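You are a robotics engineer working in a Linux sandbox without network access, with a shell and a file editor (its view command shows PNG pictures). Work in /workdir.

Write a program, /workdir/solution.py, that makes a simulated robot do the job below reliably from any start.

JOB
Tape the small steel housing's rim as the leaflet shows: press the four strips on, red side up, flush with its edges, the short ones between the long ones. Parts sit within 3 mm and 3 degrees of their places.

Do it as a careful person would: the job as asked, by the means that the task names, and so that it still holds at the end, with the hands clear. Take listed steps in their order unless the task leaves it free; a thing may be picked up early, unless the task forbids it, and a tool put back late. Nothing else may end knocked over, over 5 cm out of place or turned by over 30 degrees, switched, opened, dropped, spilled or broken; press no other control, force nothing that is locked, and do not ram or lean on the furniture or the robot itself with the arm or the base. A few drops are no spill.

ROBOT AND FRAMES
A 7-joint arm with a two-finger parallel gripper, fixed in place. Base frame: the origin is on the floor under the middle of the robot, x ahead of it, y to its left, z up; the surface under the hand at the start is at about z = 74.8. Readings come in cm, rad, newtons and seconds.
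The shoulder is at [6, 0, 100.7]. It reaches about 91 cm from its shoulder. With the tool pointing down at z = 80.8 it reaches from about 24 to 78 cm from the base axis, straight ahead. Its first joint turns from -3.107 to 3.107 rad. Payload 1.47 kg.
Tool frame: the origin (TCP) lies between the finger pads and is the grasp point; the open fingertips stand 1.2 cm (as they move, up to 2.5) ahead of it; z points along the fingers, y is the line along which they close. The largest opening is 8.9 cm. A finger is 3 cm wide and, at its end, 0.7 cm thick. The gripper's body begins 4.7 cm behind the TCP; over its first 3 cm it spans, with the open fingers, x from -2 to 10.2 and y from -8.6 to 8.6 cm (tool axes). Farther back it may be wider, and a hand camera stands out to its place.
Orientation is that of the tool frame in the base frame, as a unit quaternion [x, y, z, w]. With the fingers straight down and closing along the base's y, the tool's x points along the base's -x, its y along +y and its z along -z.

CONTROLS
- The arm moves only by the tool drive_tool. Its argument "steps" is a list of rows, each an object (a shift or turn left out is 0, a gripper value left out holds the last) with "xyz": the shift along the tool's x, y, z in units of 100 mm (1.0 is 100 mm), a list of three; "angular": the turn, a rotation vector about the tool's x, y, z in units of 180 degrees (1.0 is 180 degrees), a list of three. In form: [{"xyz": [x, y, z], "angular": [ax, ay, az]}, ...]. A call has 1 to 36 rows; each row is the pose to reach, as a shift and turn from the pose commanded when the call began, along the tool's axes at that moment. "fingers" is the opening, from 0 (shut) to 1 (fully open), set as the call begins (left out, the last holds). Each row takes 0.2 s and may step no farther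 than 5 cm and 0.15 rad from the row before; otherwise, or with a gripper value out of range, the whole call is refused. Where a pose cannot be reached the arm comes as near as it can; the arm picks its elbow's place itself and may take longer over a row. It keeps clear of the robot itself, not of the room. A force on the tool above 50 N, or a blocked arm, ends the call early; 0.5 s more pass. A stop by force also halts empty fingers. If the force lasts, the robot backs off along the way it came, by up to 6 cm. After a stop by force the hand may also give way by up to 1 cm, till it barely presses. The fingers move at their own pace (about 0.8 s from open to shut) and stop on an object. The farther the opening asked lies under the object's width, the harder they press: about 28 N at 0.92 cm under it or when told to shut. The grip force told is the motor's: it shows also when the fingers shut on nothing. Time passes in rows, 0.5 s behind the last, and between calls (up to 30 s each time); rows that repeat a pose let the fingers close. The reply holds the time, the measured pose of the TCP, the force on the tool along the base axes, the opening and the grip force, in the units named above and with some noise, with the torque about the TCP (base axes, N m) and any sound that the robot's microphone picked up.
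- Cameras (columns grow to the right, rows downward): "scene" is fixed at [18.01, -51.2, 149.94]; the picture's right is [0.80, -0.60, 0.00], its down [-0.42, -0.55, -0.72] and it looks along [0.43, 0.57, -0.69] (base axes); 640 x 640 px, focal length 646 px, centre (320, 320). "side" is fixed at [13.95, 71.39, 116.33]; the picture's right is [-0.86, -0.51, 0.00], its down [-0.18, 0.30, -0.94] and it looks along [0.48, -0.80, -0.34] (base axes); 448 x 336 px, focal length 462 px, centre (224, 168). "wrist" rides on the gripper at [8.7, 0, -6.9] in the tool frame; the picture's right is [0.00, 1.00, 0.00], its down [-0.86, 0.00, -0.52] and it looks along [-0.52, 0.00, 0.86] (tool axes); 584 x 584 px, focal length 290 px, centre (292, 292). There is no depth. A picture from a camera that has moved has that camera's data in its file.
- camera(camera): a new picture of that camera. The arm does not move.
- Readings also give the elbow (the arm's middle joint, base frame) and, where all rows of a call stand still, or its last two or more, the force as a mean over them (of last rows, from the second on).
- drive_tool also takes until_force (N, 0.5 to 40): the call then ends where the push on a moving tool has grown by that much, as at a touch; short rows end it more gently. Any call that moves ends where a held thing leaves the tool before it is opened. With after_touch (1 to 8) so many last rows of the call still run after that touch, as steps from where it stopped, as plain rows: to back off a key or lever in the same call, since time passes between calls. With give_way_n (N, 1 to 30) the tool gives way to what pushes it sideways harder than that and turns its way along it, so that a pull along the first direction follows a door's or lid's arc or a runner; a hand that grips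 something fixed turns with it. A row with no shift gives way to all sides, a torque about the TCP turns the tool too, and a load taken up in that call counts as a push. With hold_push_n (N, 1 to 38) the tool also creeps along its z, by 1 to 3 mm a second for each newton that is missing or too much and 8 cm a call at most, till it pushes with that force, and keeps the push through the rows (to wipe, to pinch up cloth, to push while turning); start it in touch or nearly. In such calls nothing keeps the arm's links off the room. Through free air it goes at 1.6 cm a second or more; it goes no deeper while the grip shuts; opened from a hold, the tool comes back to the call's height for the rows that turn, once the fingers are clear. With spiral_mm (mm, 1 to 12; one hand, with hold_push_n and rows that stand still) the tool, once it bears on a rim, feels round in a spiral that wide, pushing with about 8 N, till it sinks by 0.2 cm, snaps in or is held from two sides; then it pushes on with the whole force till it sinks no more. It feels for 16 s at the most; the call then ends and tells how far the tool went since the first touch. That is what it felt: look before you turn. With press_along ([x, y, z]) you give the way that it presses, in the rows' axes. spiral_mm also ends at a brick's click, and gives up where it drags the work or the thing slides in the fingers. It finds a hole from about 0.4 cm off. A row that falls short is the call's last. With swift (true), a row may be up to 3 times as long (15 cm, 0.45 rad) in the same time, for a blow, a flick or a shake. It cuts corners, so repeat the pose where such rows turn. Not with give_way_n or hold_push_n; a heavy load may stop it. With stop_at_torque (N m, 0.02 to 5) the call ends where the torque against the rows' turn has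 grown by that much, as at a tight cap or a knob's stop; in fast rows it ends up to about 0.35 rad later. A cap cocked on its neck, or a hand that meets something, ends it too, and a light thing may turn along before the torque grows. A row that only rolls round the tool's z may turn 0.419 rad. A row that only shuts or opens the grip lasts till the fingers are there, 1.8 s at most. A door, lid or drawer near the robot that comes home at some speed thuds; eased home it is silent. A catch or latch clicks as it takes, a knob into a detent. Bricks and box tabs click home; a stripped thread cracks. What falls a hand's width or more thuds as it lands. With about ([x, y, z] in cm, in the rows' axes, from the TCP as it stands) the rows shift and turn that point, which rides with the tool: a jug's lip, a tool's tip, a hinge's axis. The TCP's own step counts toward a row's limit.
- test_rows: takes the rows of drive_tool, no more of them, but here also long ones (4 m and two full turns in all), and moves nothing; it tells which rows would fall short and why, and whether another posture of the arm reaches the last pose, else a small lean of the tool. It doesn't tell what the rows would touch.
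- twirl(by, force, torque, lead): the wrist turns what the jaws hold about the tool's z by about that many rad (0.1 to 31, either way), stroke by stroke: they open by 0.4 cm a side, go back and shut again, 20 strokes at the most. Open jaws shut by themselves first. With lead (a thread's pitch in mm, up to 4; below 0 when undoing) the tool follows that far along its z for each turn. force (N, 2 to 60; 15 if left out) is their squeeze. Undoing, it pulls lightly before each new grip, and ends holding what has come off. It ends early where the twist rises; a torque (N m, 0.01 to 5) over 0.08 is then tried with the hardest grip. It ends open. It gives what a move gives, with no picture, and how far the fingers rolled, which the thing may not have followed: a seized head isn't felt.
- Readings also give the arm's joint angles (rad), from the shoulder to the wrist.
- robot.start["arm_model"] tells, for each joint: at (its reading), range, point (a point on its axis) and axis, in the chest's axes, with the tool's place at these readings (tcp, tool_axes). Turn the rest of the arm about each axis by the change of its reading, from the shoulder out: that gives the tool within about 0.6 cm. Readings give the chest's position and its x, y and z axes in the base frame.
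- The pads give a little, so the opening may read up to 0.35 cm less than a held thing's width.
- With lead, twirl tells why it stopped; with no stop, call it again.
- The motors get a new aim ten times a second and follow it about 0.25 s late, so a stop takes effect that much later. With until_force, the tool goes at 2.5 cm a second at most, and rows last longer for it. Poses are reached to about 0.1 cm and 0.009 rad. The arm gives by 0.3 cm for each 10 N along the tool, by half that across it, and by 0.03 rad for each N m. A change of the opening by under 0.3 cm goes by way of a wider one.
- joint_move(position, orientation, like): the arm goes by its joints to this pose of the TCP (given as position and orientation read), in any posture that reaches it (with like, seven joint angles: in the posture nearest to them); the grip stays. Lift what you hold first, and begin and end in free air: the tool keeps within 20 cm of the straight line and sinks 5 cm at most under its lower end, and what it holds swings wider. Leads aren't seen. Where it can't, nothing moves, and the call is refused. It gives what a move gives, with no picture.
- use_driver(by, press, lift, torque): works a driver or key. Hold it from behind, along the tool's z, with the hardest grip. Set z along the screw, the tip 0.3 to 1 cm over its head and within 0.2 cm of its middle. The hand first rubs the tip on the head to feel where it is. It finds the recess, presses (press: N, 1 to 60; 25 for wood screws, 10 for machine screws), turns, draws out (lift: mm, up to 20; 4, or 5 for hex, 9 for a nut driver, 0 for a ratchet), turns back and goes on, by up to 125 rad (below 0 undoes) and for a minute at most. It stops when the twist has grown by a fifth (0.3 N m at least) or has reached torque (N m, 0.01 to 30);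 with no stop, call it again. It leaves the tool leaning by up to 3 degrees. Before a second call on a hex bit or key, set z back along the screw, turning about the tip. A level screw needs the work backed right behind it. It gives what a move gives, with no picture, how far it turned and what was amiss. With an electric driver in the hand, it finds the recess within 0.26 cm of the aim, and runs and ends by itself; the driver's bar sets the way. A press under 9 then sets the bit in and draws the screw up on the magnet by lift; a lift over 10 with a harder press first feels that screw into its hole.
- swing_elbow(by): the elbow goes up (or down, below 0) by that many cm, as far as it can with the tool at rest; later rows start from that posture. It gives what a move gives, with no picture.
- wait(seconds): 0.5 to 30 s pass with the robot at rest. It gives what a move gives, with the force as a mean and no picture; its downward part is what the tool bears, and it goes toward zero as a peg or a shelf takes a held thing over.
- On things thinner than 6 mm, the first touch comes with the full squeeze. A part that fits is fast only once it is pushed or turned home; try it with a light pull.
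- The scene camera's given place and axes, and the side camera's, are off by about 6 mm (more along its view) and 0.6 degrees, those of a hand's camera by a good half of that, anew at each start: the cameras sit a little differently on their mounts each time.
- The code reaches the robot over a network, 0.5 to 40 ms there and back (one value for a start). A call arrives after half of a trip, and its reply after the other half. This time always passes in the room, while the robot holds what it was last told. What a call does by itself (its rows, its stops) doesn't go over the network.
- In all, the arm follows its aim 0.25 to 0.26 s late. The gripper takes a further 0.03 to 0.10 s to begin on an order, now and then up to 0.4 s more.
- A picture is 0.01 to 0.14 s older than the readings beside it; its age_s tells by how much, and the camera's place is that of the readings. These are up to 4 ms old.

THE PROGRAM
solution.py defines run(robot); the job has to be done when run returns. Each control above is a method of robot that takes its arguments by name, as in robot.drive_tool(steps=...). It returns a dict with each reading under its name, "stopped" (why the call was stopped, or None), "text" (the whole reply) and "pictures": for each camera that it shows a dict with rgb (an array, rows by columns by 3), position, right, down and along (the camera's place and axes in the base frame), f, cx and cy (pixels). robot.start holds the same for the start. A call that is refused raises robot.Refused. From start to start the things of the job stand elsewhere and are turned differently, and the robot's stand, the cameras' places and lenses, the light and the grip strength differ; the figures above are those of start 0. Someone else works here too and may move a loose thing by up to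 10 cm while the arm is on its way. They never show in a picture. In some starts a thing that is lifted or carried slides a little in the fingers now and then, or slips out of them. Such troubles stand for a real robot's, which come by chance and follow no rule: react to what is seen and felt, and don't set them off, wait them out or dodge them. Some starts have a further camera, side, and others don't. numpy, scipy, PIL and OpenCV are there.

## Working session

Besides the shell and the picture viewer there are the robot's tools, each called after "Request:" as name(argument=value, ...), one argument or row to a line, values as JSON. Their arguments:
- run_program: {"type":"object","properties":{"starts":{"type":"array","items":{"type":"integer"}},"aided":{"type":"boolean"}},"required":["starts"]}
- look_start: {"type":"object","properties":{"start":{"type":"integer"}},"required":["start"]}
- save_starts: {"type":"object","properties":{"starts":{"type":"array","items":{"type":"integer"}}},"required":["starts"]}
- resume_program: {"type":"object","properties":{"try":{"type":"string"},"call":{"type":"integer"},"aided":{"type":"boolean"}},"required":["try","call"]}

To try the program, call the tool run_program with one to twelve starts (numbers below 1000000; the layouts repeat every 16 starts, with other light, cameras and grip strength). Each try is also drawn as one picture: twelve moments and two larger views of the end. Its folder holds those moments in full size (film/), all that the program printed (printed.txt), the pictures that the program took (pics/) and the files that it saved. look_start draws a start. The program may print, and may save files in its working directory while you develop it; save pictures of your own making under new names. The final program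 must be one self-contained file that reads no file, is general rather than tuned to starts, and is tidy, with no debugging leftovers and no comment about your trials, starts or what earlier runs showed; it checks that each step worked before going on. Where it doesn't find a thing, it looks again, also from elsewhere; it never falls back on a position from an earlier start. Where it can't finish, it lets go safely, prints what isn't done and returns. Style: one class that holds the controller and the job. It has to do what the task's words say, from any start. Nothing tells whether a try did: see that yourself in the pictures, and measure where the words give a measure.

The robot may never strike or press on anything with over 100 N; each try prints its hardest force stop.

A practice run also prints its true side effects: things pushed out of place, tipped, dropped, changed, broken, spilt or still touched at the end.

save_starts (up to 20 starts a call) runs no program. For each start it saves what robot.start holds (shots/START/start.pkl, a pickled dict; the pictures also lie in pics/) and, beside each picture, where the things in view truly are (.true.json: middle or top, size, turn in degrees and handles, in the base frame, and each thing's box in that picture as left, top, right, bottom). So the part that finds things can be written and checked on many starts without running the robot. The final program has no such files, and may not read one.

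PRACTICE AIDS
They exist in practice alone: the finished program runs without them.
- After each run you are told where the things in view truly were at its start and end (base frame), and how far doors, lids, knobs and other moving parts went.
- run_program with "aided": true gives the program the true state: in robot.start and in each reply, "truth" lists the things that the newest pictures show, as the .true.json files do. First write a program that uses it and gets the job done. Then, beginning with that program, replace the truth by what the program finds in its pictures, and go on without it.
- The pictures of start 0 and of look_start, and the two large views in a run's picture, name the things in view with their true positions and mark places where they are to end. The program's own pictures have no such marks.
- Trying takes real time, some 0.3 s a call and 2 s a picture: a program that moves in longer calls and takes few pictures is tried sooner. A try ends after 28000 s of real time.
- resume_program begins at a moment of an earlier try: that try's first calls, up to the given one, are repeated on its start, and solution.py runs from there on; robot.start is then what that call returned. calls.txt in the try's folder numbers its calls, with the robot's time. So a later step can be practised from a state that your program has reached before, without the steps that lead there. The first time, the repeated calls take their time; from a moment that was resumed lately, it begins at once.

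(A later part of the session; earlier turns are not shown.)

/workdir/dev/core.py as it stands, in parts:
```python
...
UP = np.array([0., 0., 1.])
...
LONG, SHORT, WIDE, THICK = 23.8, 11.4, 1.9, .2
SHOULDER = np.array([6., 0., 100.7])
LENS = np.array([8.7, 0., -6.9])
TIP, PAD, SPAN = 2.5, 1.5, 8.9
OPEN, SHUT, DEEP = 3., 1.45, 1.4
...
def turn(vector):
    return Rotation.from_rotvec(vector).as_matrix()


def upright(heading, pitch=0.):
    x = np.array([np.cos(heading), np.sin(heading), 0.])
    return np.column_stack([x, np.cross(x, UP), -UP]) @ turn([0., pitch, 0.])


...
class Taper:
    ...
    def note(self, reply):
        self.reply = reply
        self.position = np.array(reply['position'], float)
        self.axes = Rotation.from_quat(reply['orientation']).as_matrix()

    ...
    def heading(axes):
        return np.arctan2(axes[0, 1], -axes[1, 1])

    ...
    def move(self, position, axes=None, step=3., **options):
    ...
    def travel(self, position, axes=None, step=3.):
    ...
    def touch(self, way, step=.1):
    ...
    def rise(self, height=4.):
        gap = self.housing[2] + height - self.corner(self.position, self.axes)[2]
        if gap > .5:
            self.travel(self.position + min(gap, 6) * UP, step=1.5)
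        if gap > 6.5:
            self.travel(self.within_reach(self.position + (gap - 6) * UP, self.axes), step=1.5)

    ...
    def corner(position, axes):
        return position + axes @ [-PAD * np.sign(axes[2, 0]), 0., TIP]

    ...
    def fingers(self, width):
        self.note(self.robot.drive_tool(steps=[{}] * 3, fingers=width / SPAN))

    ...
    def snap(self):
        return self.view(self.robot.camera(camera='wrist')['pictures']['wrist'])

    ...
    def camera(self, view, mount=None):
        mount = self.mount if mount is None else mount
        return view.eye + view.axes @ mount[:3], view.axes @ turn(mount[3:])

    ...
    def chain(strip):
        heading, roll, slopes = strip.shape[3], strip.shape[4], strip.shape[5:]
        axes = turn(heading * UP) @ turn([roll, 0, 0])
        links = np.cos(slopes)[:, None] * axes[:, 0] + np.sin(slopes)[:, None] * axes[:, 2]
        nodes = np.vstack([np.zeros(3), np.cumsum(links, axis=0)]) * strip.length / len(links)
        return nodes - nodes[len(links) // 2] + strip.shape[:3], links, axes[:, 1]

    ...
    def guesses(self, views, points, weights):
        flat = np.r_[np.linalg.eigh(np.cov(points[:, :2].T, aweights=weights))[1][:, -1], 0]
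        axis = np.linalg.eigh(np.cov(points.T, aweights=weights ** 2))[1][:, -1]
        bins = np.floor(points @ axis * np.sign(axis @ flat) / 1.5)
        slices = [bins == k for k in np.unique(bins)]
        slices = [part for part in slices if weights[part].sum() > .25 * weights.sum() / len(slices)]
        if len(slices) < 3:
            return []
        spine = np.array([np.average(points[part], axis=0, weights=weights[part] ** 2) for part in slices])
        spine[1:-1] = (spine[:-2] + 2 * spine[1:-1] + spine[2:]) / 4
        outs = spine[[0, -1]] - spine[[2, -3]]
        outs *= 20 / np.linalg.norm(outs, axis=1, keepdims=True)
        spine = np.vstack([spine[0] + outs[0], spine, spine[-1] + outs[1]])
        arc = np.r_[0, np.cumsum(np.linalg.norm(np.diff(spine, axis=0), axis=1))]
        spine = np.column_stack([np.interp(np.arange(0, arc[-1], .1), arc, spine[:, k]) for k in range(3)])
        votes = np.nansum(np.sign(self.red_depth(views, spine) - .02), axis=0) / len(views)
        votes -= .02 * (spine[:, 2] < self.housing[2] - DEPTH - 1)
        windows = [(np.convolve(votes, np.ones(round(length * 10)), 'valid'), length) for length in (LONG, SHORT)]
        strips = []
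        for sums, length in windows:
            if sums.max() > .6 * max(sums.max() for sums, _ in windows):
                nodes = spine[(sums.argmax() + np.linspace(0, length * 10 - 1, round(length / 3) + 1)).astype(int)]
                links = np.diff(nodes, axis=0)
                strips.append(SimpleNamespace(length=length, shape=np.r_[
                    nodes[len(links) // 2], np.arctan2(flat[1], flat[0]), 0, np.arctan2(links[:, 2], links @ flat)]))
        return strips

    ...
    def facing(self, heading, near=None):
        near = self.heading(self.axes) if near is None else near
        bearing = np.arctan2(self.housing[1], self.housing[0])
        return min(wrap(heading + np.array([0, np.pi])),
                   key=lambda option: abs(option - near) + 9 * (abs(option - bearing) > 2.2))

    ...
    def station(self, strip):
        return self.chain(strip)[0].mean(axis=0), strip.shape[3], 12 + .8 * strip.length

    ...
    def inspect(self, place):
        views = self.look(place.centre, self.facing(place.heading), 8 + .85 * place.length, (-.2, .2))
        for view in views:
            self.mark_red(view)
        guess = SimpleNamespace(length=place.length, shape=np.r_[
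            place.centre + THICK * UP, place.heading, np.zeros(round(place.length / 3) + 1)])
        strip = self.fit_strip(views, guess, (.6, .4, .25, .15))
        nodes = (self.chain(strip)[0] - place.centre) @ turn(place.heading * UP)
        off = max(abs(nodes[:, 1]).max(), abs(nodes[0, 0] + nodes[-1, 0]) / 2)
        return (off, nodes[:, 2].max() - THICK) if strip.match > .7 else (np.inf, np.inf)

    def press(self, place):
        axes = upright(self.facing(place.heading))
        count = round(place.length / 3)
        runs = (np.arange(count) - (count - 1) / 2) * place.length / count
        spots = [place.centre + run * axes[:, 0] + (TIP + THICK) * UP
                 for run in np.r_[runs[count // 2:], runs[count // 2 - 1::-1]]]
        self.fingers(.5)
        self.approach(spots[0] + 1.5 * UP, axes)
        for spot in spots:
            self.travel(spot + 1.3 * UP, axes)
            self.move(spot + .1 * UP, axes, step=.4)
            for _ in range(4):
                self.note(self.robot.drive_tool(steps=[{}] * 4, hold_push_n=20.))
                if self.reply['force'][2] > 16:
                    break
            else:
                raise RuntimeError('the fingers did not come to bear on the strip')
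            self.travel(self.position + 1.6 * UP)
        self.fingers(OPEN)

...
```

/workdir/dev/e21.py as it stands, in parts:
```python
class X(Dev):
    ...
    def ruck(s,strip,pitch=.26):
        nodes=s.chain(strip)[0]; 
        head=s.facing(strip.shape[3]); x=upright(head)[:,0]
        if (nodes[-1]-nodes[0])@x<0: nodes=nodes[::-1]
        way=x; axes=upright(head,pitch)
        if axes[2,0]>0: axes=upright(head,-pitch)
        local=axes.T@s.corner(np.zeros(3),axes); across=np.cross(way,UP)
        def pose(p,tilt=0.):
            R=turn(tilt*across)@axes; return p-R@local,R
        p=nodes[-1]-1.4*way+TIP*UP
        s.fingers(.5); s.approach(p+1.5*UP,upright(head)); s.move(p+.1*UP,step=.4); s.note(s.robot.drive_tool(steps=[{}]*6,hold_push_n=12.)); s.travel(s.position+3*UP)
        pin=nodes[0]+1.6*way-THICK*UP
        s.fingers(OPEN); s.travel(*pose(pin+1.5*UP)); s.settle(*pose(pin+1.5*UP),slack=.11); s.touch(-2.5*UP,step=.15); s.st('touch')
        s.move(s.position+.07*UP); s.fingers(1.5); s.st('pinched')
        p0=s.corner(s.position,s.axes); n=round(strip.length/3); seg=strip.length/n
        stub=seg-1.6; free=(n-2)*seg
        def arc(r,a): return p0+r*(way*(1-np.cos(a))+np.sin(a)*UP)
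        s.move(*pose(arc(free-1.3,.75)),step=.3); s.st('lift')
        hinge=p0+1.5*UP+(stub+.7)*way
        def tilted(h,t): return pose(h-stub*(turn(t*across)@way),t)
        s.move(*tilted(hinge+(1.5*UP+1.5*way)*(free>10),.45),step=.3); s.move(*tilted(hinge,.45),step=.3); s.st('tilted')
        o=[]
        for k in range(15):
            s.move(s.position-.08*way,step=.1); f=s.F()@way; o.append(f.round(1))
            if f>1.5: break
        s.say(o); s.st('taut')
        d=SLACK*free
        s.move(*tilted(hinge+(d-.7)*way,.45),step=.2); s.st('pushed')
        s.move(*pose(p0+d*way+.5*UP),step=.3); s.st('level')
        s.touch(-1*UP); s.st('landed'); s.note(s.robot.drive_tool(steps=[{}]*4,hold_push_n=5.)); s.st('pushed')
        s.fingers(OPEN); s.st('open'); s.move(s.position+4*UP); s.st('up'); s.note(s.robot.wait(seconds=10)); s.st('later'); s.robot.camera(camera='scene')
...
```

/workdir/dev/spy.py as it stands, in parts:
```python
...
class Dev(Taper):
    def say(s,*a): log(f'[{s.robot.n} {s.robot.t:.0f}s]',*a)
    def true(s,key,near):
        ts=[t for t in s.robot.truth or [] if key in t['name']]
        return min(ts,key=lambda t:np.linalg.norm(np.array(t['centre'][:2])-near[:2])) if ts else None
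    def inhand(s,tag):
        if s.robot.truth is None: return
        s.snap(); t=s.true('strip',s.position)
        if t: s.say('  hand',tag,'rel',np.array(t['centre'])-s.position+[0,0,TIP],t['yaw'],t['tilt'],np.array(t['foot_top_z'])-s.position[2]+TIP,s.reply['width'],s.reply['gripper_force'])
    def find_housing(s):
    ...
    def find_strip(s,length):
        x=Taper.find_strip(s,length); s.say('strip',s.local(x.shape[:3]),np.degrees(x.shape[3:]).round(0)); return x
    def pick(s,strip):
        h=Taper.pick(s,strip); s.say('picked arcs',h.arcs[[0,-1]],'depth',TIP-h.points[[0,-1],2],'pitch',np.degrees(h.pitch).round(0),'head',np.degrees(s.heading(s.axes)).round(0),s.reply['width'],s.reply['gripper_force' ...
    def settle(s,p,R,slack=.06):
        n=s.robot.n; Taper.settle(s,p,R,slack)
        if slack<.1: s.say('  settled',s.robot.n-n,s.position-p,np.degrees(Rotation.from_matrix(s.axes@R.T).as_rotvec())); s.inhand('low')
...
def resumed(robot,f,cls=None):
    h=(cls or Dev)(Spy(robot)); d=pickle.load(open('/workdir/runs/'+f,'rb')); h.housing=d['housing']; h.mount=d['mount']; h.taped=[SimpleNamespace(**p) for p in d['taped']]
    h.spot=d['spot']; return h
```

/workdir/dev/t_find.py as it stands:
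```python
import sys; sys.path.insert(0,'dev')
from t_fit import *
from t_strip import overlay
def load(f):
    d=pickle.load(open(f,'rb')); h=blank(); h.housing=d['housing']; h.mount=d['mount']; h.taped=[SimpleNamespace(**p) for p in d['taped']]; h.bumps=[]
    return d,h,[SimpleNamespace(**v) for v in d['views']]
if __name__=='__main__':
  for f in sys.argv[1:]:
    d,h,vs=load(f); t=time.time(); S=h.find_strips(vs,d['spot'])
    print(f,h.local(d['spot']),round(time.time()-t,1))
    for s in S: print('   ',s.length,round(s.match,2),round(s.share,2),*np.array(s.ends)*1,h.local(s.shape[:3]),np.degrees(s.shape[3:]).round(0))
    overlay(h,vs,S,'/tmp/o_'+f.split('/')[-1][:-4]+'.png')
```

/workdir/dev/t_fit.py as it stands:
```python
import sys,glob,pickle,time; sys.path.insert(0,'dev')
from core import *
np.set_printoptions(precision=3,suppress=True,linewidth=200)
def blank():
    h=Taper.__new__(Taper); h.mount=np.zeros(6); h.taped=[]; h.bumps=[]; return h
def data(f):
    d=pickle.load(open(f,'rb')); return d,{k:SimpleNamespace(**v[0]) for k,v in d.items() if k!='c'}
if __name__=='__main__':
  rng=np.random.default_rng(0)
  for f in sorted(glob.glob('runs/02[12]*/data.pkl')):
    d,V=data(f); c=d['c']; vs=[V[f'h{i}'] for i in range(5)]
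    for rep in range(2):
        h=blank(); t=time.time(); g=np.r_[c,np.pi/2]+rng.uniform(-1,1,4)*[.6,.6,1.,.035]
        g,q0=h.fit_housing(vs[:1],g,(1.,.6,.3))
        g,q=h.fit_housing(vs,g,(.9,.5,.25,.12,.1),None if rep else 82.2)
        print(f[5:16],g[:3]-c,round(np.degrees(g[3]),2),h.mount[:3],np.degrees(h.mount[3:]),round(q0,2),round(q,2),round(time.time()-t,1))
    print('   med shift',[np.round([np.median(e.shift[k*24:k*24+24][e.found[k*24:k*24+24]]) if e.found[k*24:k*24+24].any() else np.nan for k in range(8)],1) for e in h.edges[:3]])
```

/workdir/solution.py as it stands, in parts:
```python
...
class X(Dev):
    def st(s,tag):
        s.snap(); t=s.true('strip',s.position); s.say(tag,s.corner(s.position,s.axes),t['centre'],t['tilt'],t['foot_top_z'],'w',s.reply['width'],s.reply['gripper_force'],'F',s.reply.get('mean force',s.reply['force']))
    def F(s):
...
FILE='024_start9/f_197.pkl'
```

```bash
cd /workdir; cut -c1-190 runs/031_start9/log.txt | sed 's/np.float64//g'
```

```text
[10 290s] pinched [46.15 -9.16 74.06] [46.3, -4.9, 74.1] 0 [74.0, 74.2] w 1.9 9.6 F [-0.93, -0.13, -0.06]
[12 293s] dab 0 () at 0.5 [46.31 -8.74 74.66] [46.3, -4.7, 74.5] 21 [74.0, 75.0] w 1.9 10.0 F [-0.7, 0.3, -0.4]
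[26 312s]     pull [[-0.2, 0.0], [-0.1, -0.1], [1.9, -0.2], [-0.6, 0.1], [-0.1, 0.1], [-0.9, 0.1], [2.1, -0.3]]
[27 312s]      [46.15 -9.4  74.63] [46.2, -5.2, 74.4] 6 [74.0, 74.8] w 1.9 9.1 F [-1.87, 2.12, -0.29]
[29 315s] dab 0 () at 1.2 [46.15 -8.75 75.38] [46.2, -4.9, 74.9] 0 [74.0, 75.8] w 1.9 10.1 F [-3.2, -2.5, 1.5]
[43 333s]     pull [[-2.4, 2.2], [-1.9, 1.4], [-0.1, 0.1], [-0.2, 0.1], [0.2, -0.3], [0.9, -0.3], [2.6, -0.6]]
[44 333s]      [46.21 -9.25 75.25] [46.2, -5.1, 74.8] 12 [74.0, 75.6] w 1.83 9.1 F [0.52, 2.65, -0.62]
[52 344s] dab 4.4 [-4.9, 0.1, 11.7]
[61 357s] pinched [46.28 -9.37 74.03] [46.2, -5.2, 74.3] 8 [74.0, 74.5] w 1.93 10.8 F [-0.42, -0.15, 0.45]
[63 359s] dab 12.0 (4.4,) at 0.5 [46.27 -9.01 74.55] [46.2, -5.0, 74.8] 12 [74.0, 75.6] w 1.93 10.9 F [0.7, 0.2, -0.2]
[87 389s]     pull [[-0.2, 0.0], [0.4, -0.1], [0.9, -0.2], [0.8, 0.1], [0.3, -0.2], [0.2, -0.3], [-0.2, -0.2], [0.4, -0.0], [-0.3, 0.0], [0.6, 0.0], [-0.1, -0.1], [-0.3, -0.0]]
[88 389s]      [ 46.34 -10.22  74.56] [46.3, -6.0, 74.4] 14 [74.0, 74.9] w 1.86 11.1 F [0.17, -0.3, -0.01]
[90 393s] dab 12.0 (4.4,) at 1.2 [46.22 -8.71 75.24] [46.2, -5.0, 75.1] 56 [74.0, 76.2] w 1.86 11.6 F [1.7, 0.1, 1.3]
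[114 423s]     pull [[-0.4, -0.0], [-0.2, -0.0], [-0.2, -0.1], [-0.2, 0.1], [-0.3, -0.2], [-0.3, 0.1], [-0.2, -0.1], [-0.1, -0.3], [0.1, 0.0], [-0.1, -0.1], [0.6, 0.0], [-0.2, -0.1]]
[115 423s]      [46.23 -9.89 75.15] [46.2, -5.6, 74.7] 10 [74.0, 75.5] w 1.86 11.1 F [0.0, -0.18, -0.09]
[123 433s] dab 4.4 [-10.4, 1.2, 25.8]
   !! 124 434.4 stopped in row 3: the held thing left the tool; the commanded pose is  [46.14, -1.29, 77.85]
[132 446s] pinched [46.24 -9.93 74.03] [46.2, -5.7, 74.1] 0 [74.0, 74.2] w 1.87 8.6 F [-0.69, -0.15, 1.03]
[134 448s] dab 25.0 (4.4,) at 0.5 [46.23 -9.84 74.64] [46.2, -5.7, 74.4] 0 [74.0, 74.9] w 1.87 9.5 F [-2.7, -6.0, 1.8]
[142 458s]     pull [[-4.9, 1.1], [-1.7, 0.1], [-1.0, 0.3], [2.2, -0.4]]
[143 458s]      [46.29 -9.86 74.66] [46.2, -5.7, 74.5] 7 [74.0, 74.9] w 1.87 9.0 F [-1.95, 2.17, -0.4]
[145 461s] dab 25.0 (4.4,) at 1.2 [46.28 -9.47 75.39] [46.2, -5.5, 74.8] 0 [74.0, 75.6] w 1.87 9.3 F [0.1, -2.6, 1.3]
[155 474s]     pull [[-1.9, 1.3], [-1.8, 0.8], [-0.3, -0.1], [0.8, -0.2], [2.8, -0.5]]
[156 474s]      [46.28 -9.8  75.19] [46.2, -5.6, 74.7] 10 [74.0, 75.4] w 1.87 9.3 F [-0.36, 2.83, -0.54]
[164 485s] dab 4.4 [-8.6, -0.2, 24.4]
   !! 165 486.0 stopped in row 3: the held thing left the tool; the commanded pose is  [46.08, -1.29, 77.4]
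[172 494s] dab 2.3 [-8.7, 1.0, 22.7]
[181 506s] pinched [46.3  -9.79 74.11] [46.2, -5.6, 74.1] 0 [74.0, 74.2] w 1.8 7.1 F [-0.69, -0.37, 0.74]
[183 508s] dab 25.0 (4.4, 2.3) at 0.5 [46.27 -9.71 74.6 ] [46.2, -5.6, 74.4] 0 [74.0, 74.8] w 1.8 7.1 F [-0.9, -5.6, 0.7]
[191 519s]     pull [[-4.0, 0.6], [-2.6, 0.3], [-0.2, 0.0], [2.2, -0.4]]
[192 519s]      [46.26 -9.72 74.56] [46.2, -5.6, 74.4] 5 [74.0, 74.7] w 1.8 6.5 F [-0.6, 2.25, -0.38]
[194 522s] dab 25.0 (4.4, 2.3) at 1.2 [46.31 -9.25 75.52] [46.2, -5.3, 74.8] 0 [74.0, 75.7] w 1.8 6.2 F [-2.1, -1.6, 0.8]
[200 530s]     pull [[-0.2, -0.1], [-0.2, 0.0], [2.5, -0.6]]
[201 530s]      [46.36 -9.48 75.36] [46.2, -5.5, 74.8] 15 [74.0, 75.5] w 1.8 6.4 F [-0.82, 2.48, -0.65]
```

```bash
cd /workdir; python - <<'E'
s=open('dev/core.py').read()
def rep(a,b,n=1):
    global s
    assert s.count(a)>=1,a
    s=s.replace(a,b) if n==0 else s.replace(a,b,n)
rep("SHOULDER = ","LINKS = {LONG: 7, SHORT: 5}\nSHOULDER = ")
rep("return nodes - nodes[len(links) // 2] + strip.shape[:3]","return nodes - nodes[len(links) // 2:][:2].mean(axis=0) + strip.shape[:3]")
rep("round(length / 3) + 1)).astype(int)]","LINKS[length] + 1)).astype(int)]")
rep('''                    nodes[len(links) // 2], np.arctan2(flat[1], flat[0]), 0, np.arctan2(links[:, 2], links @ flat)]))''','''                    nodes[len(links) // 2:][:2].mean(axis=0), np.arctan2(flat[1], flat[0]), 0,
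                    np.arctan2(links[:, 2], links @ flat)]))''')
rep("np.zeros(round(place.length / 3) + 1)","np.zeros(LINKS[place.length] + 1)")
rep("count = round(place.length / 3)","count = LINKS[place.length]")
open('dev/core.py','w').write(s)
s=open('dev/e21.py').read()
rep("hold_push_n=12.","hold_push_n=25.,give_way_n=2.")
rep("s.travel(s.position+3*UP)\n","s.say('dab',s.reply['force']); s.travel(s.position+3*UP)\n")
rep("n=round(strip.length/3)","n=LINKS[strip.length]")
rep("p=nodes[-1]-1.4*way","p=nodes[-1]-(strip.length/LINKS[strip.length]-1.6)*way")
rep("arc(free-1.3,.75)","arc(free-seg*.6,.75)")
rep("o.append(f.round(1))","o.append(round(float(f),1))")
open('dev/e21.py','w').write(s)
E
python dev/t_find.py runs/023_start8/f_025.pkl runs/023_start8/f_168.pkl runs/025_start10/f_118.pkl runs/025_start5/f_088.pkl
(cat dev/core.py dev/spy.py dev/e21.py; echo "FILE='024_start9/f_197.pkl'; L=SHORT; SLACK=.17") > solution.py
```

```text
runs/023_start8/f_025.pkl [-27.   2.  -4.] 1.8
    23.8 1.0 1.0 1 1 [-29.911   1.569  -7.063] [ 90.   0. -30. -37. -18.   8.  33.  34.  26.]
    23.8 1.0 1.0 1 1 [-28.116   7.565  -7.102] [ 91.   0. -26. -34. -32.  -7.  18.  37.  30.]
runs/023_start8/f_168.pkl [27.  2. -4.] 1.4
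    11.4 1.0 1.0 1 1 [23.194  7.458 -4.3  ] [92.  1. -2. -0. -1.  0.  2.]
    11.4 1.0 1.0 1 1 [22.804  1.426 -4.212] [88.  1. -3. -0. -0. -1.  1.]
runs/025_start10/f_118.pkl [-25.036   5.549  -5.   ] 0.9
    23.8 0.98 1.0 1 1 [-24.048   6.256  -5.003] [ 90.  -0.  50.  30.  -5. -33. -24.  -1.   4.]
runs/025_start5/f_088.pkl [-22.888   7.424  -5.971] 1.3
    23.8 1.0 0.89 1 1 [-16.221 -15.831  -7.995] [89.  4. -1.  1. -1. -0. -0. -0. -1.]
    23.8 1.0 1.0 1 1 [-23.907   7.377  -4.672] [ 90.  -0.  14.  15.   2. -25. -23.  -9.   1.]
    23.8 1.0 0.89 1 1 [-16.22  -15.832  -7.996] [89.  4. -1.  1. -1. -0. -0. -0. -1.]
```

Request:
resume_program(
  try="024_start9",
  call=189,
  aided=true,
)

```text
start 9: the program ran to its end; ended at 372 s after 83 calls; force stops 0; side effects: none; picture: runs/032_start9/film.png
truly, at the start (base frame, cm): long foam tape strip middle [63.9, 15.1, 77.7], turned -90.0 degrees; long foam tape strip middle [69.9, 13.5, 77.7], turned -90.0 degrees; short foam tape strip middle [63.8, -37.5, 78.1], turned -91.0 degrees; short foam tape strip middle [69.8, -37.9, 78.1], turned -89.0 degrees; small steel housing middle [62.3, -14.7, 78.7], turned -90.0 degrees
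truly, at the end (base frame, cm): long foam tape strip middle [55.3, -14.6, 82.3], turned -91.0 degrees; long foam tape strip middle [69.3, -14.5, 82.3], turned -90.0 degrees; short foam tape strip middle [46.4, -3.8, 74.1], turned -91.0 degrees; short foam tape strip middle [69.8, -37.9, 78.1], turned -89.0 degrees; small steel housing middle [62.4, -14.6, 78.7], turned -90.0 degrees
LookupError('it lies flat')
```

```bash
cd /workdir; cut -c1-190 runs/032_start9/log.txt | sed 's/np.float64//g'
```

```text
[7 283s] find at [-16.62 -16.1   -5.  ] [(11.4, 1.0, 1.0)]
[7 283s] strip [ -9.69 -16.1   -8.04] [89.  1.  0. -1. -0.  0. -0.]
[12 293s] dab [-3.7, -0.3, 25.1]
   !! 13 293.9 stopped in row 3: the held thing left the tool; the commanded pose is  [45.81, 0.35, 77.21]
[20 303s] touch [46.22 -9.12 73.98] [46.3, -4.9, 74.1] -91.0 0 [74.0, 74.2] w 2.98 0.2 F [-0.4, 0.3, -0.1]
[23 306s] pinched [46.17 -9.11 74.08] [46.3, -4.9, 74.1] -91.0 0 [74.0, 74.2] w 1.89 9.4 F [-0.98, -0.12, -0.22]
[25 309s] lift [46.17 -7.62 77.82] [46.3, -4.1, 76.0] -92.0 47 [74.0, 78.0] w 1.89 8.8 F [0.5, 0.2, -0.7]
[28 313s] tilted [ 46.08 -11.28  74.74] [46.3, -4.2, 74.9] -91.0 12 [74.0, 75.7] w 1.86 8.0 F [-0.6, -0.5, 0.2]
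[58 343s] [0.1, 0.1, 0.1, 0.1, 0.3, 0.0, -0.3, 0.3, 0.1, 0.3, 0.1, 0.2, 0.1, -0.2, -0.1]
[59 343s] taut [ 45.97 -12.53  74.56] [46.1, -5.4, 74.8] -91.0 10 [74.0, 75.5] w 1.86 8.0 F [0.36, -0.11, 0.0]
[61 346s] pushed [ 46.11 -10.82  74.87] [46.2, -3.8, 74.9] -91.0 12 [74.0, 75.8] w 1.86 8.0 F [0.9, -0.1, 0.6]
[63 347s] level [46.25 -7.97 74.5 ] [46.4, -3.7, 74.4] -91.0 0 [74.0, 74.7] w 1.8 8.0 F [-0.3, -0.3, -0.1]
[66 350s] landed [46.29 -7.98 74.09] [46.4, -3.8, 74.1] -91.0 0 [74.0, 74.2] w 1.83 8.2 F [-0.4, 1.4, 0.7]
[68 351s] pushed [46.3  -7.98 74.08] [46.4, -3.8, 74.1] -91.0 0 [74.0, 74.2] w 1.83 7.8 F [-2.15, 0.39, 5.32]
[70 353s] open [46.29 -7.98 74.08] [46.4, -3.8, 74.1] -91.0 0 [74.0, 74.2] w 3.01 0.0 F [0.05, -0.06, -0.05]
[72 354s] up [46.22 -7.96 77.89] [46.4, -3.8, 74.1] -91.0 0 [74.0, 74.2] w 3.01 0.0 F [-0.2, 0.1, 0.7]
[74 365s] later [46.21 -7.95 77.87] [46.4, -3.8, 74.1] -91.0 0 [74.0, 74.2] w 3.01 0.0 F [-0.13, 0.0, 0.04]
[83 372s] find at [ -9.69 -16.1   -8.03] [(11.4, 1.0, 1.0)]
[83 372s] strip [-10.92 -15.96  -8.06] [89.  0. -1.  0. -0. -0.  0.]
```

```bash
cd /workdir; cat > dev/e21.py <<'E'
class X(Dev):
    def st(s,tag):
        s.snap(); t=s.true('strip',s.position); s.say(tag,s.corner(s.position,s.axes),t['centre'],t['yaw'],t['tilt'],t['foot_top_z'],'w',s.reply['width'],s.reply['gripper_force'],'F',s.reply.get('mean force',s.reply['force']))
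    def F(s):
        s.note(s.robot.wait(seconds=.5)); return np.array(s.reply.get('mean force',s.reply['force']))
    def taut(s,way,lim=1.8):
        o=[]
        for k in range(14):
            f=s.F()@way; o.append(round(float(f),1))
            if f>lim: break
            s.move(s.position-.07*way,step=.1)
        s.say(o); s.st('taut')
    def ruck(s,strip,pitch=.26):
        nodes=s.chain(strip)[0]; 
        head=s.facing(strip.shape[3]); x=upright(head)[:,0]
        if (nodes[-1]-nodes[0])@x<0: nodes=nodes[::-1]
        way=x; axes=upright(head,pitch)
        if axes[2,0]>0: axes=upright(head,-pitch)
        local=axes.T@s.corner(np.zeros(3),axes); across=np.cross(way,UP)
        def pose(p,tilt=0.):
            R=turn(tilt*across)@axes; return p-R@local,R
        n=LINKS[strip.length]; seg=strip.length/n
        s.fingers(.5)
        for k,run in enumerate(DABS):
            p=nodes[-1]-run*way+TIP*UP
            (s.travel if k else s.approach)(p+1.5*UP,upright(head)); s.move(p+.1*UP,step=.4); s.note(s.robot.drive_tool(steps=[{}]*6,hold_push_n=25.)); s.say('dab',s.reply['force']); s.travel(s.position+2*UP)
        pin=nodes[0]+1.6*way-THICK*UP
        s.fingers(OPEN); s.travel(*pose(pin+1.5*UP)); s.settle(*pose(pin+1.5*UP),slack=.11); s.touch(-2.5*UP,step=.15)
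        s.move(s.position+.07*UP); s.fingers(1.5); s.st('pinched')
        p0=s.corner(s.position,s.axes)
        stub=seg-1.6; free=FREE*seg; h=free*.26
        def tilted(h,t): return pose(h-stub*(turn(t*across)@way),t)
        def hinge(h,ell,slack=0): return p0+h*UP+(stub+ell-np.sqrt(ell**2-h*h)+slack)*way
        s.move(*tilted(hinge(h,free-seg*.5,.05),0),step=.1); s.st('lift'); s.taut(way)
        s.move(*tilted(hinge(1.5,free,.15),.35),step=.1); s.st('tilted'); s.taut(way)
        d=SLACK*free
        s.move(*tilted(hinge(1.5,free,d),.35),step=.1); s.st('pushed')
        s.move(*pose(p0+d*way+.5*UP),step=.2); s.st('level')
        s.touch(-1*UP); s.st('landed'); s.note(s.robot.drive_tool(steps=[{}]*4,hold_push_n=5.)); s.st('pushed')
        s.fingers(OPEN); s.st('open'); s.move(s.position+4*UP); s.st('up'); s.note(s.robot.wait(seconds=10)); s.st('later'); s.robot.camera(camera='scene')
def run(robot):
  try:
    h=resumed(robot,FILE,X); h.fingers(OPEN); h.hints[L].append((h.spot,h.heading(h.axes),32.))
    strip=h.find_strip(L); h.ruck(strip); h.hints[L].append(h.station(strip)); strip=h.find_strip(L)
    hold=h.pick(strip)
    for i in range(8): h.move(h.position+.3*UP,step=.2); h.F(); h.st('pull')
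    h.rise(10); h.st('up')
  except Exception as e: print(repr(e))
E
(cat dev/core.py dev/spy.py dev/e21.py; echo "FILE='024_start9/f_197.pkl'; L=SHORT; SLACK=.17; FREE=3; DABS=[1.]") > solution.py
```

```text
(no output)
```

Request:
resume_program(
  try="024_start9",
  call=189,
  aided=true,
)

```text
start 9: the program ran to its end; ended at 378 s after 86 calls; force stops 0; side effects: none; picture: runs/033_start9/film.png
truly, at the start (base frame, cm): long foam tape strip middle [63.9, 15.1, 77.7], turned -90.0 degrees; long foam tape strip middle [69.9, 13.5, 77.7], turned -90.0 degrees; short foam tape strip middle [63.8, -37.5, 78.1], turned -91.0 degrees; short foam tape strip middle [69.8, -37.9, 78.1], turned -89.0 degrees; small steel housing middle [62.3, -14.7, 78.7], turned -90.0 degrees
truly, at the end (base frame, cm): long foam tape strip middle [55.3, -14.6, 82.3], turned -91.0 degrees; long foam tape strip middle [69.3, -14.5, 82.3], turned -90.0 degrees; short foam tape strip middle [46.3, -3.8, 74.1], turned -91.0 degrees; short foam tape strip middle [69.8, -37.9, 78.1], turned -89.0 degrees; small steel housing middle [62.4, -14.6, 78.7], turned -90.0 degrees
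LookupError('it lies flat')
```

```bash
cd /workdir; cut -c1-190 runs/033_start9/log.txt | sed 's/np.float64//g'; (cat dev/core.py dev/spy.py dev/e21.py; echo "FILE='025_start7/'+[f for f in sorted(__import__('os').listdir('/workdir/runs/025_start7')) if f[:2]=='f_'][1]; L=LONG; SLACK=.12; FREE=4; DABS=[1.7,5.1]") > solution.py
```

```text
[7 283s] find at [-16.62 -16.1   -5.  ] [(11.4, 1.0, 1.0)]
[7 283s] strip [ -9.69 -16.09  -8.04] [89.  2.  0. -1. -0. -0. -0.]
[12 293s] dab [-7.9, -0.5, 25.8]
[21 304s] pinched [46.17 -8.96 74.04] [46.3, -4.9, 74.1] -91.0 0 [74.0, 74.3] w 1.89 11.1 F [1.13, -0.19, 0.87]
[23 309s] lift [46.17 -8.59 75.82] [46.3, -4.8, 75.1] -91.0 22 [74.0, 76.1] w 1.89 10.0 F [0.4, 1.2, -0.3]
[30 316s] [0.9, 0.4, 0.3, 2.7]
[31 316s] taut [46.17 -8.75 75.78] [46.2, -4.8, 75.0] -91.0 15 [74.0, 76.1] w 1.89 10.3 F [0.0, 2.7, -0.97]
[33 319s] tilted [ 46.15 -11.65  75.11] [46.3, -4.7, 74.9] -91.0 12 [74.0, 75.7] w 1.89 10.1 F [0.3, 0.1, 0.3]
[61 347s] [-0.1, 0.1, 0.1, -0.2, -0.0, -0.1, 0.3, 0.1, -0.1, 0.2, 0.2, 0.1, 0.2, 0.2]
[62 347s] taut [ 46.01 -12.64  75.13] [46.2, -5.7, 74.9] -91.0 12 [74.0, 75.7] w 1.89 9.9 F [-0.3, -0.1, 0.3]
[64 352s] pushed [ 46.19 -10.59  75.03] [46.3, -3.7, 74.8] -91.0 12 [74.0, 75.7] w 1.89 9.9 F [0.1, 0.8, 0.1]
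[66 353s] level [46.18 -7.78 74.5 ] [46.3, -3.8, 74.4] -91.0 4 [74.0, 74.8] w 1.89 9.2 F [-0.5, 0.9, -0.4]
[69 356s] landed [46.21 -7.82 74.07] [46.3, -3.8, 74.2] -91.0 0 [74.0, 74.4] w 1.89 10.0 F [-0.3, -0.4, 0.9]
[71 358s] pushed [46.21 -7.82 74.04] [46.3, -3.8, 74.1] -91.0 0 [74.0, 74.2] w 1.89 9.3 F [-2.31, 1.32, 4.59]
[73 359s] open [46.2  -7.9  73.99] [46.3, -3.8, 74.1] -91.0 0 [74.0, 74.2] w 3.04 0.0 F [-1.42, 0.42, 2.16]
[75 360s] up [46.07 -7.86 77.92] [46.3, -3.8, 74.1] -91.0 0 [74.0, 74.2] w 3.04 0.0 F [0.2, -0.2, 0.2]
[77 371s] later [46.08 -7.86 77.91] [46.3, -3.8, 74.1] -91.0 0 [74.0, 74.2] w 3.04 0.1 F [-0.02, -0.04, -0.02]
[86 378s] find at [ -9.69 -16.09  -8.03] [(11.4, 0.99, 1.0)]
[86 378s] strip [-10.88 -16.03  -8.09] [88.  0. -2.  0.  0. -0.  1.]
```

Request:
resume_program(
  try="025_start7",
  call=37,
  aided=true,
)

```text
start 7: the program ran to its end; ended at 249 s after 149 calls; force stops 0; side effects: rim long is still touched; picture: runs/034_start7/film.png
truly, at the start (base frame, cm): long foam tape strip middle [58.9, 20.1, 77.7], turned -90.0 degrees; long foam tape strip middle [64.9, 18.5, 77.7], turned -90.0 degrees; short foam tape strip middle [58.8, -32.5, 78.1], turned -91.0 degrees; short foam tape strip middle [64.8, -32.9, 78.1], turned -88.0 degrees; small steel housing middle [57.3, -9.7, 78.7], turned -90.0 degrees; taping leaflet middle [89.0, -17.2, 87.3], turned -93.0 degrees
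truly, at the end (base frame, cm): long foam tape strip middle [41.2, 10.4, 74.9], turned -83.0 degrees; long foam tape strip middle [64.8, 22.5, 89.3], turned -90.0 degrees; short foam tape strip middle [58.8, -32.5, 78.1], turned -91.0 degrees; short foam tape strip middle [64.8, -32.9, 78.1], turned -88.0 degrees; small steel housing middle [57.3, -9.7, 78.7], turned -90.0 degrees
```

```bash
cd /workdir; cut -c1-190 runs/034_start7/log.txt | sed 's/np.float64//g'
```

```text
[7 75s] find at [-12.18 -16.05  -5.  ] [(11.4, 1.0, 0.46), (11.4, 1.0, 0.46)]
[13 83s] find at [-27.   2.  -4.] [(23.8, 1.0, 1.0)]
[13 83s] strip [-28.16   7.56  -7.05] [ 90.   0. -27. -34. -33.  -7.  18.  38.  31.]
[19 93s] dab [-7.3, -3.9, 22.3]
[24 100s] dab [-0.4, -1.5, 3.6]
[32 112s] pinched [64.99  9.94 79.52] [65.0, 18.2, 78.0] -90.0 0 [74.8, 81.2] w 1.87 8.0 F [0.3, -0.14, 0.27]
[35 120s] lift [65.09 10.56 82.98] [65.0, 18.1, 79.7] -90.0 31 [74.8, 84.7] w 1.87 8.5 F [-0.6, -0.5, -0.4]
[63 148s] [0.1, 0.2, 0.0, 0.1, 0.3, 0.3, -0.0, 0.1, -0.3, 0.1, -0.3, 0.0, 0.3, -0.1]
[64 148s] taut [65.02  9.51 83.  ] [64.9, 17.5, 79.8] -90.0 34 [74.8, 84.7] w 1.87 8.2 F [0.7, 0.2, 0.2]
[66 155s] tilted [65.03  7.33 80.17] [65.0, 18.2, 78.0] -90.0 15 [74.8, 81.3] w 1.87 8.7 F [0.8, -1.7, 0.0]
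[94 183s] [-0.2, 0.0, 0.1, -0.1, 0.1, 0.0, -0.1, -0.1, 0.3, -0.2, -0.0, 0.1, -0.0, 0.1]
[95 183s] taut [65.02  6.4  80.27] [64.9, 17.5, 78.1] -90.0 28 [74.8, 81.4] w 1.87 8.5 F [0.3, 0.1, -0.2]
[97 189s] pushed [65.05  8.73 80.05] [65.0, 19.6, 78.0] -90.0 11 [74.8, 81.2] w 1.87 8.3 F [0.6, 0.4, 0.7]
[99 190s] level [65.01 11.54 80.04] [64.9, 19.8, 78.1] -90.0 2 [74.8, 81.5] w 1.87 8.3 F [-0.2, -0.6, 0.0]
[101 193s] landed [64.92 11.55 79.06] [64.9, 20.0, 78.0] -90.0 0 [74.8, 81.2] w 1.87 8.1 F [-0.3, 0.3, -0.3]
[103 195s] pushed [64.91 11.32 78.11] [64.9, 20.0, 78.1] -90.0 0 [74.8, 81.4] w 1.87 8.2 F [-0.07, 0.06, 0.0]
[105 196s] open [64.91 11.32 78.11] [64.8, 20.2, 77.7] -90.0 6 [74.8, 80.7] w 2.95 0.0 F [-0.05, 0.01, 0.04]
[107 197s] up [64.96 11.38 82.18] [64.8, 20.2, 77.7] -90.0 6 [74.8, 80.7] w 2.95 0.1 F [0.4, 1.4, 0.0]
[109 208s] later [64.96 11.34 82.11] [64.8, 20.2, 77.7] -90.0 6 [74.8, 80.7] w 2.95 0.1 F [-0.1, 0.02, 0.01]
[117 215s] find at [-28.24   7.57  -4.56] [(23.8, 1.0, 1.0)]
[117 215s] strip [-30.01   7.52  -6.99] [ 90.   0. -34. -38. -17.   6.  35.  34.  27.]
[122 227s] picked arcs [0.6 3.9] depth [0.42 1.79] pitch 0.0 head 90.0 1.89 10.0
[125 230s] pull [64.93 24.02 75.14] [64.9, 20.4, 77.5] -90.0 6 [75.1, 80.0] w 1.89 10.4 F [0.11, 0.18, 0.01]
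[128 232s] pull [64.91 24.01 75.35] [64.9, 20.4, 77.5] -90.0 6 [75.3, 79.7] w 1.89 10.1 F [-0.26, 0.06, -0.08]
[131 234s] pull [64.9  23.99 75.68] [64.9, 20.3, 77.6] -90.0 6 [75.7, 79.5] w 1.89 10.1 F [0.11, -0.16, 0.01]
[134 236s] pull [64.92 24.   76.03] [64.9, 20.2, 77.7] -90.0 6 [76.0, 79.3] w 1.89 10.9 F [-0.11, -0.19, -0.03]
[137 239s] pull [64.79 24.02 76.37] [64.8, 20.1, 77.7] -90.0 6 [76.3, 79.1] w 1.89 10.3 F [0.15, 0.09, -0.11]
[140 241s] pull [64.8  24.04 76.6 ] [64.8, 20.1, 77.8] -90.0 6 [76.6, 79.1] w 1.89 10.4 F [-0.11, 0.1, -0.21]
[143 243s] pull [64.91 24.03 76.87] [64.9, 20.1, 78.1] -90.0 6 [76.8, 79.4] w 1.89 11.0 F [0.12, -0.07, 0.03]
[146 245s] pull [64.89 24.05 77.1 ] [64.9, 20.0, 78.3] -90.0 6 [77.1, 79.6] w 1.89 10.5 F [0.27, -0.22, -0.12]
[149 249s] up [64.74 23.95 92.38] [64.8, 22.5, 89.3] -90.0 6 [83.7, 94.9] w 1.89 10.4 F [0.8, 0.1, -0.7]
```

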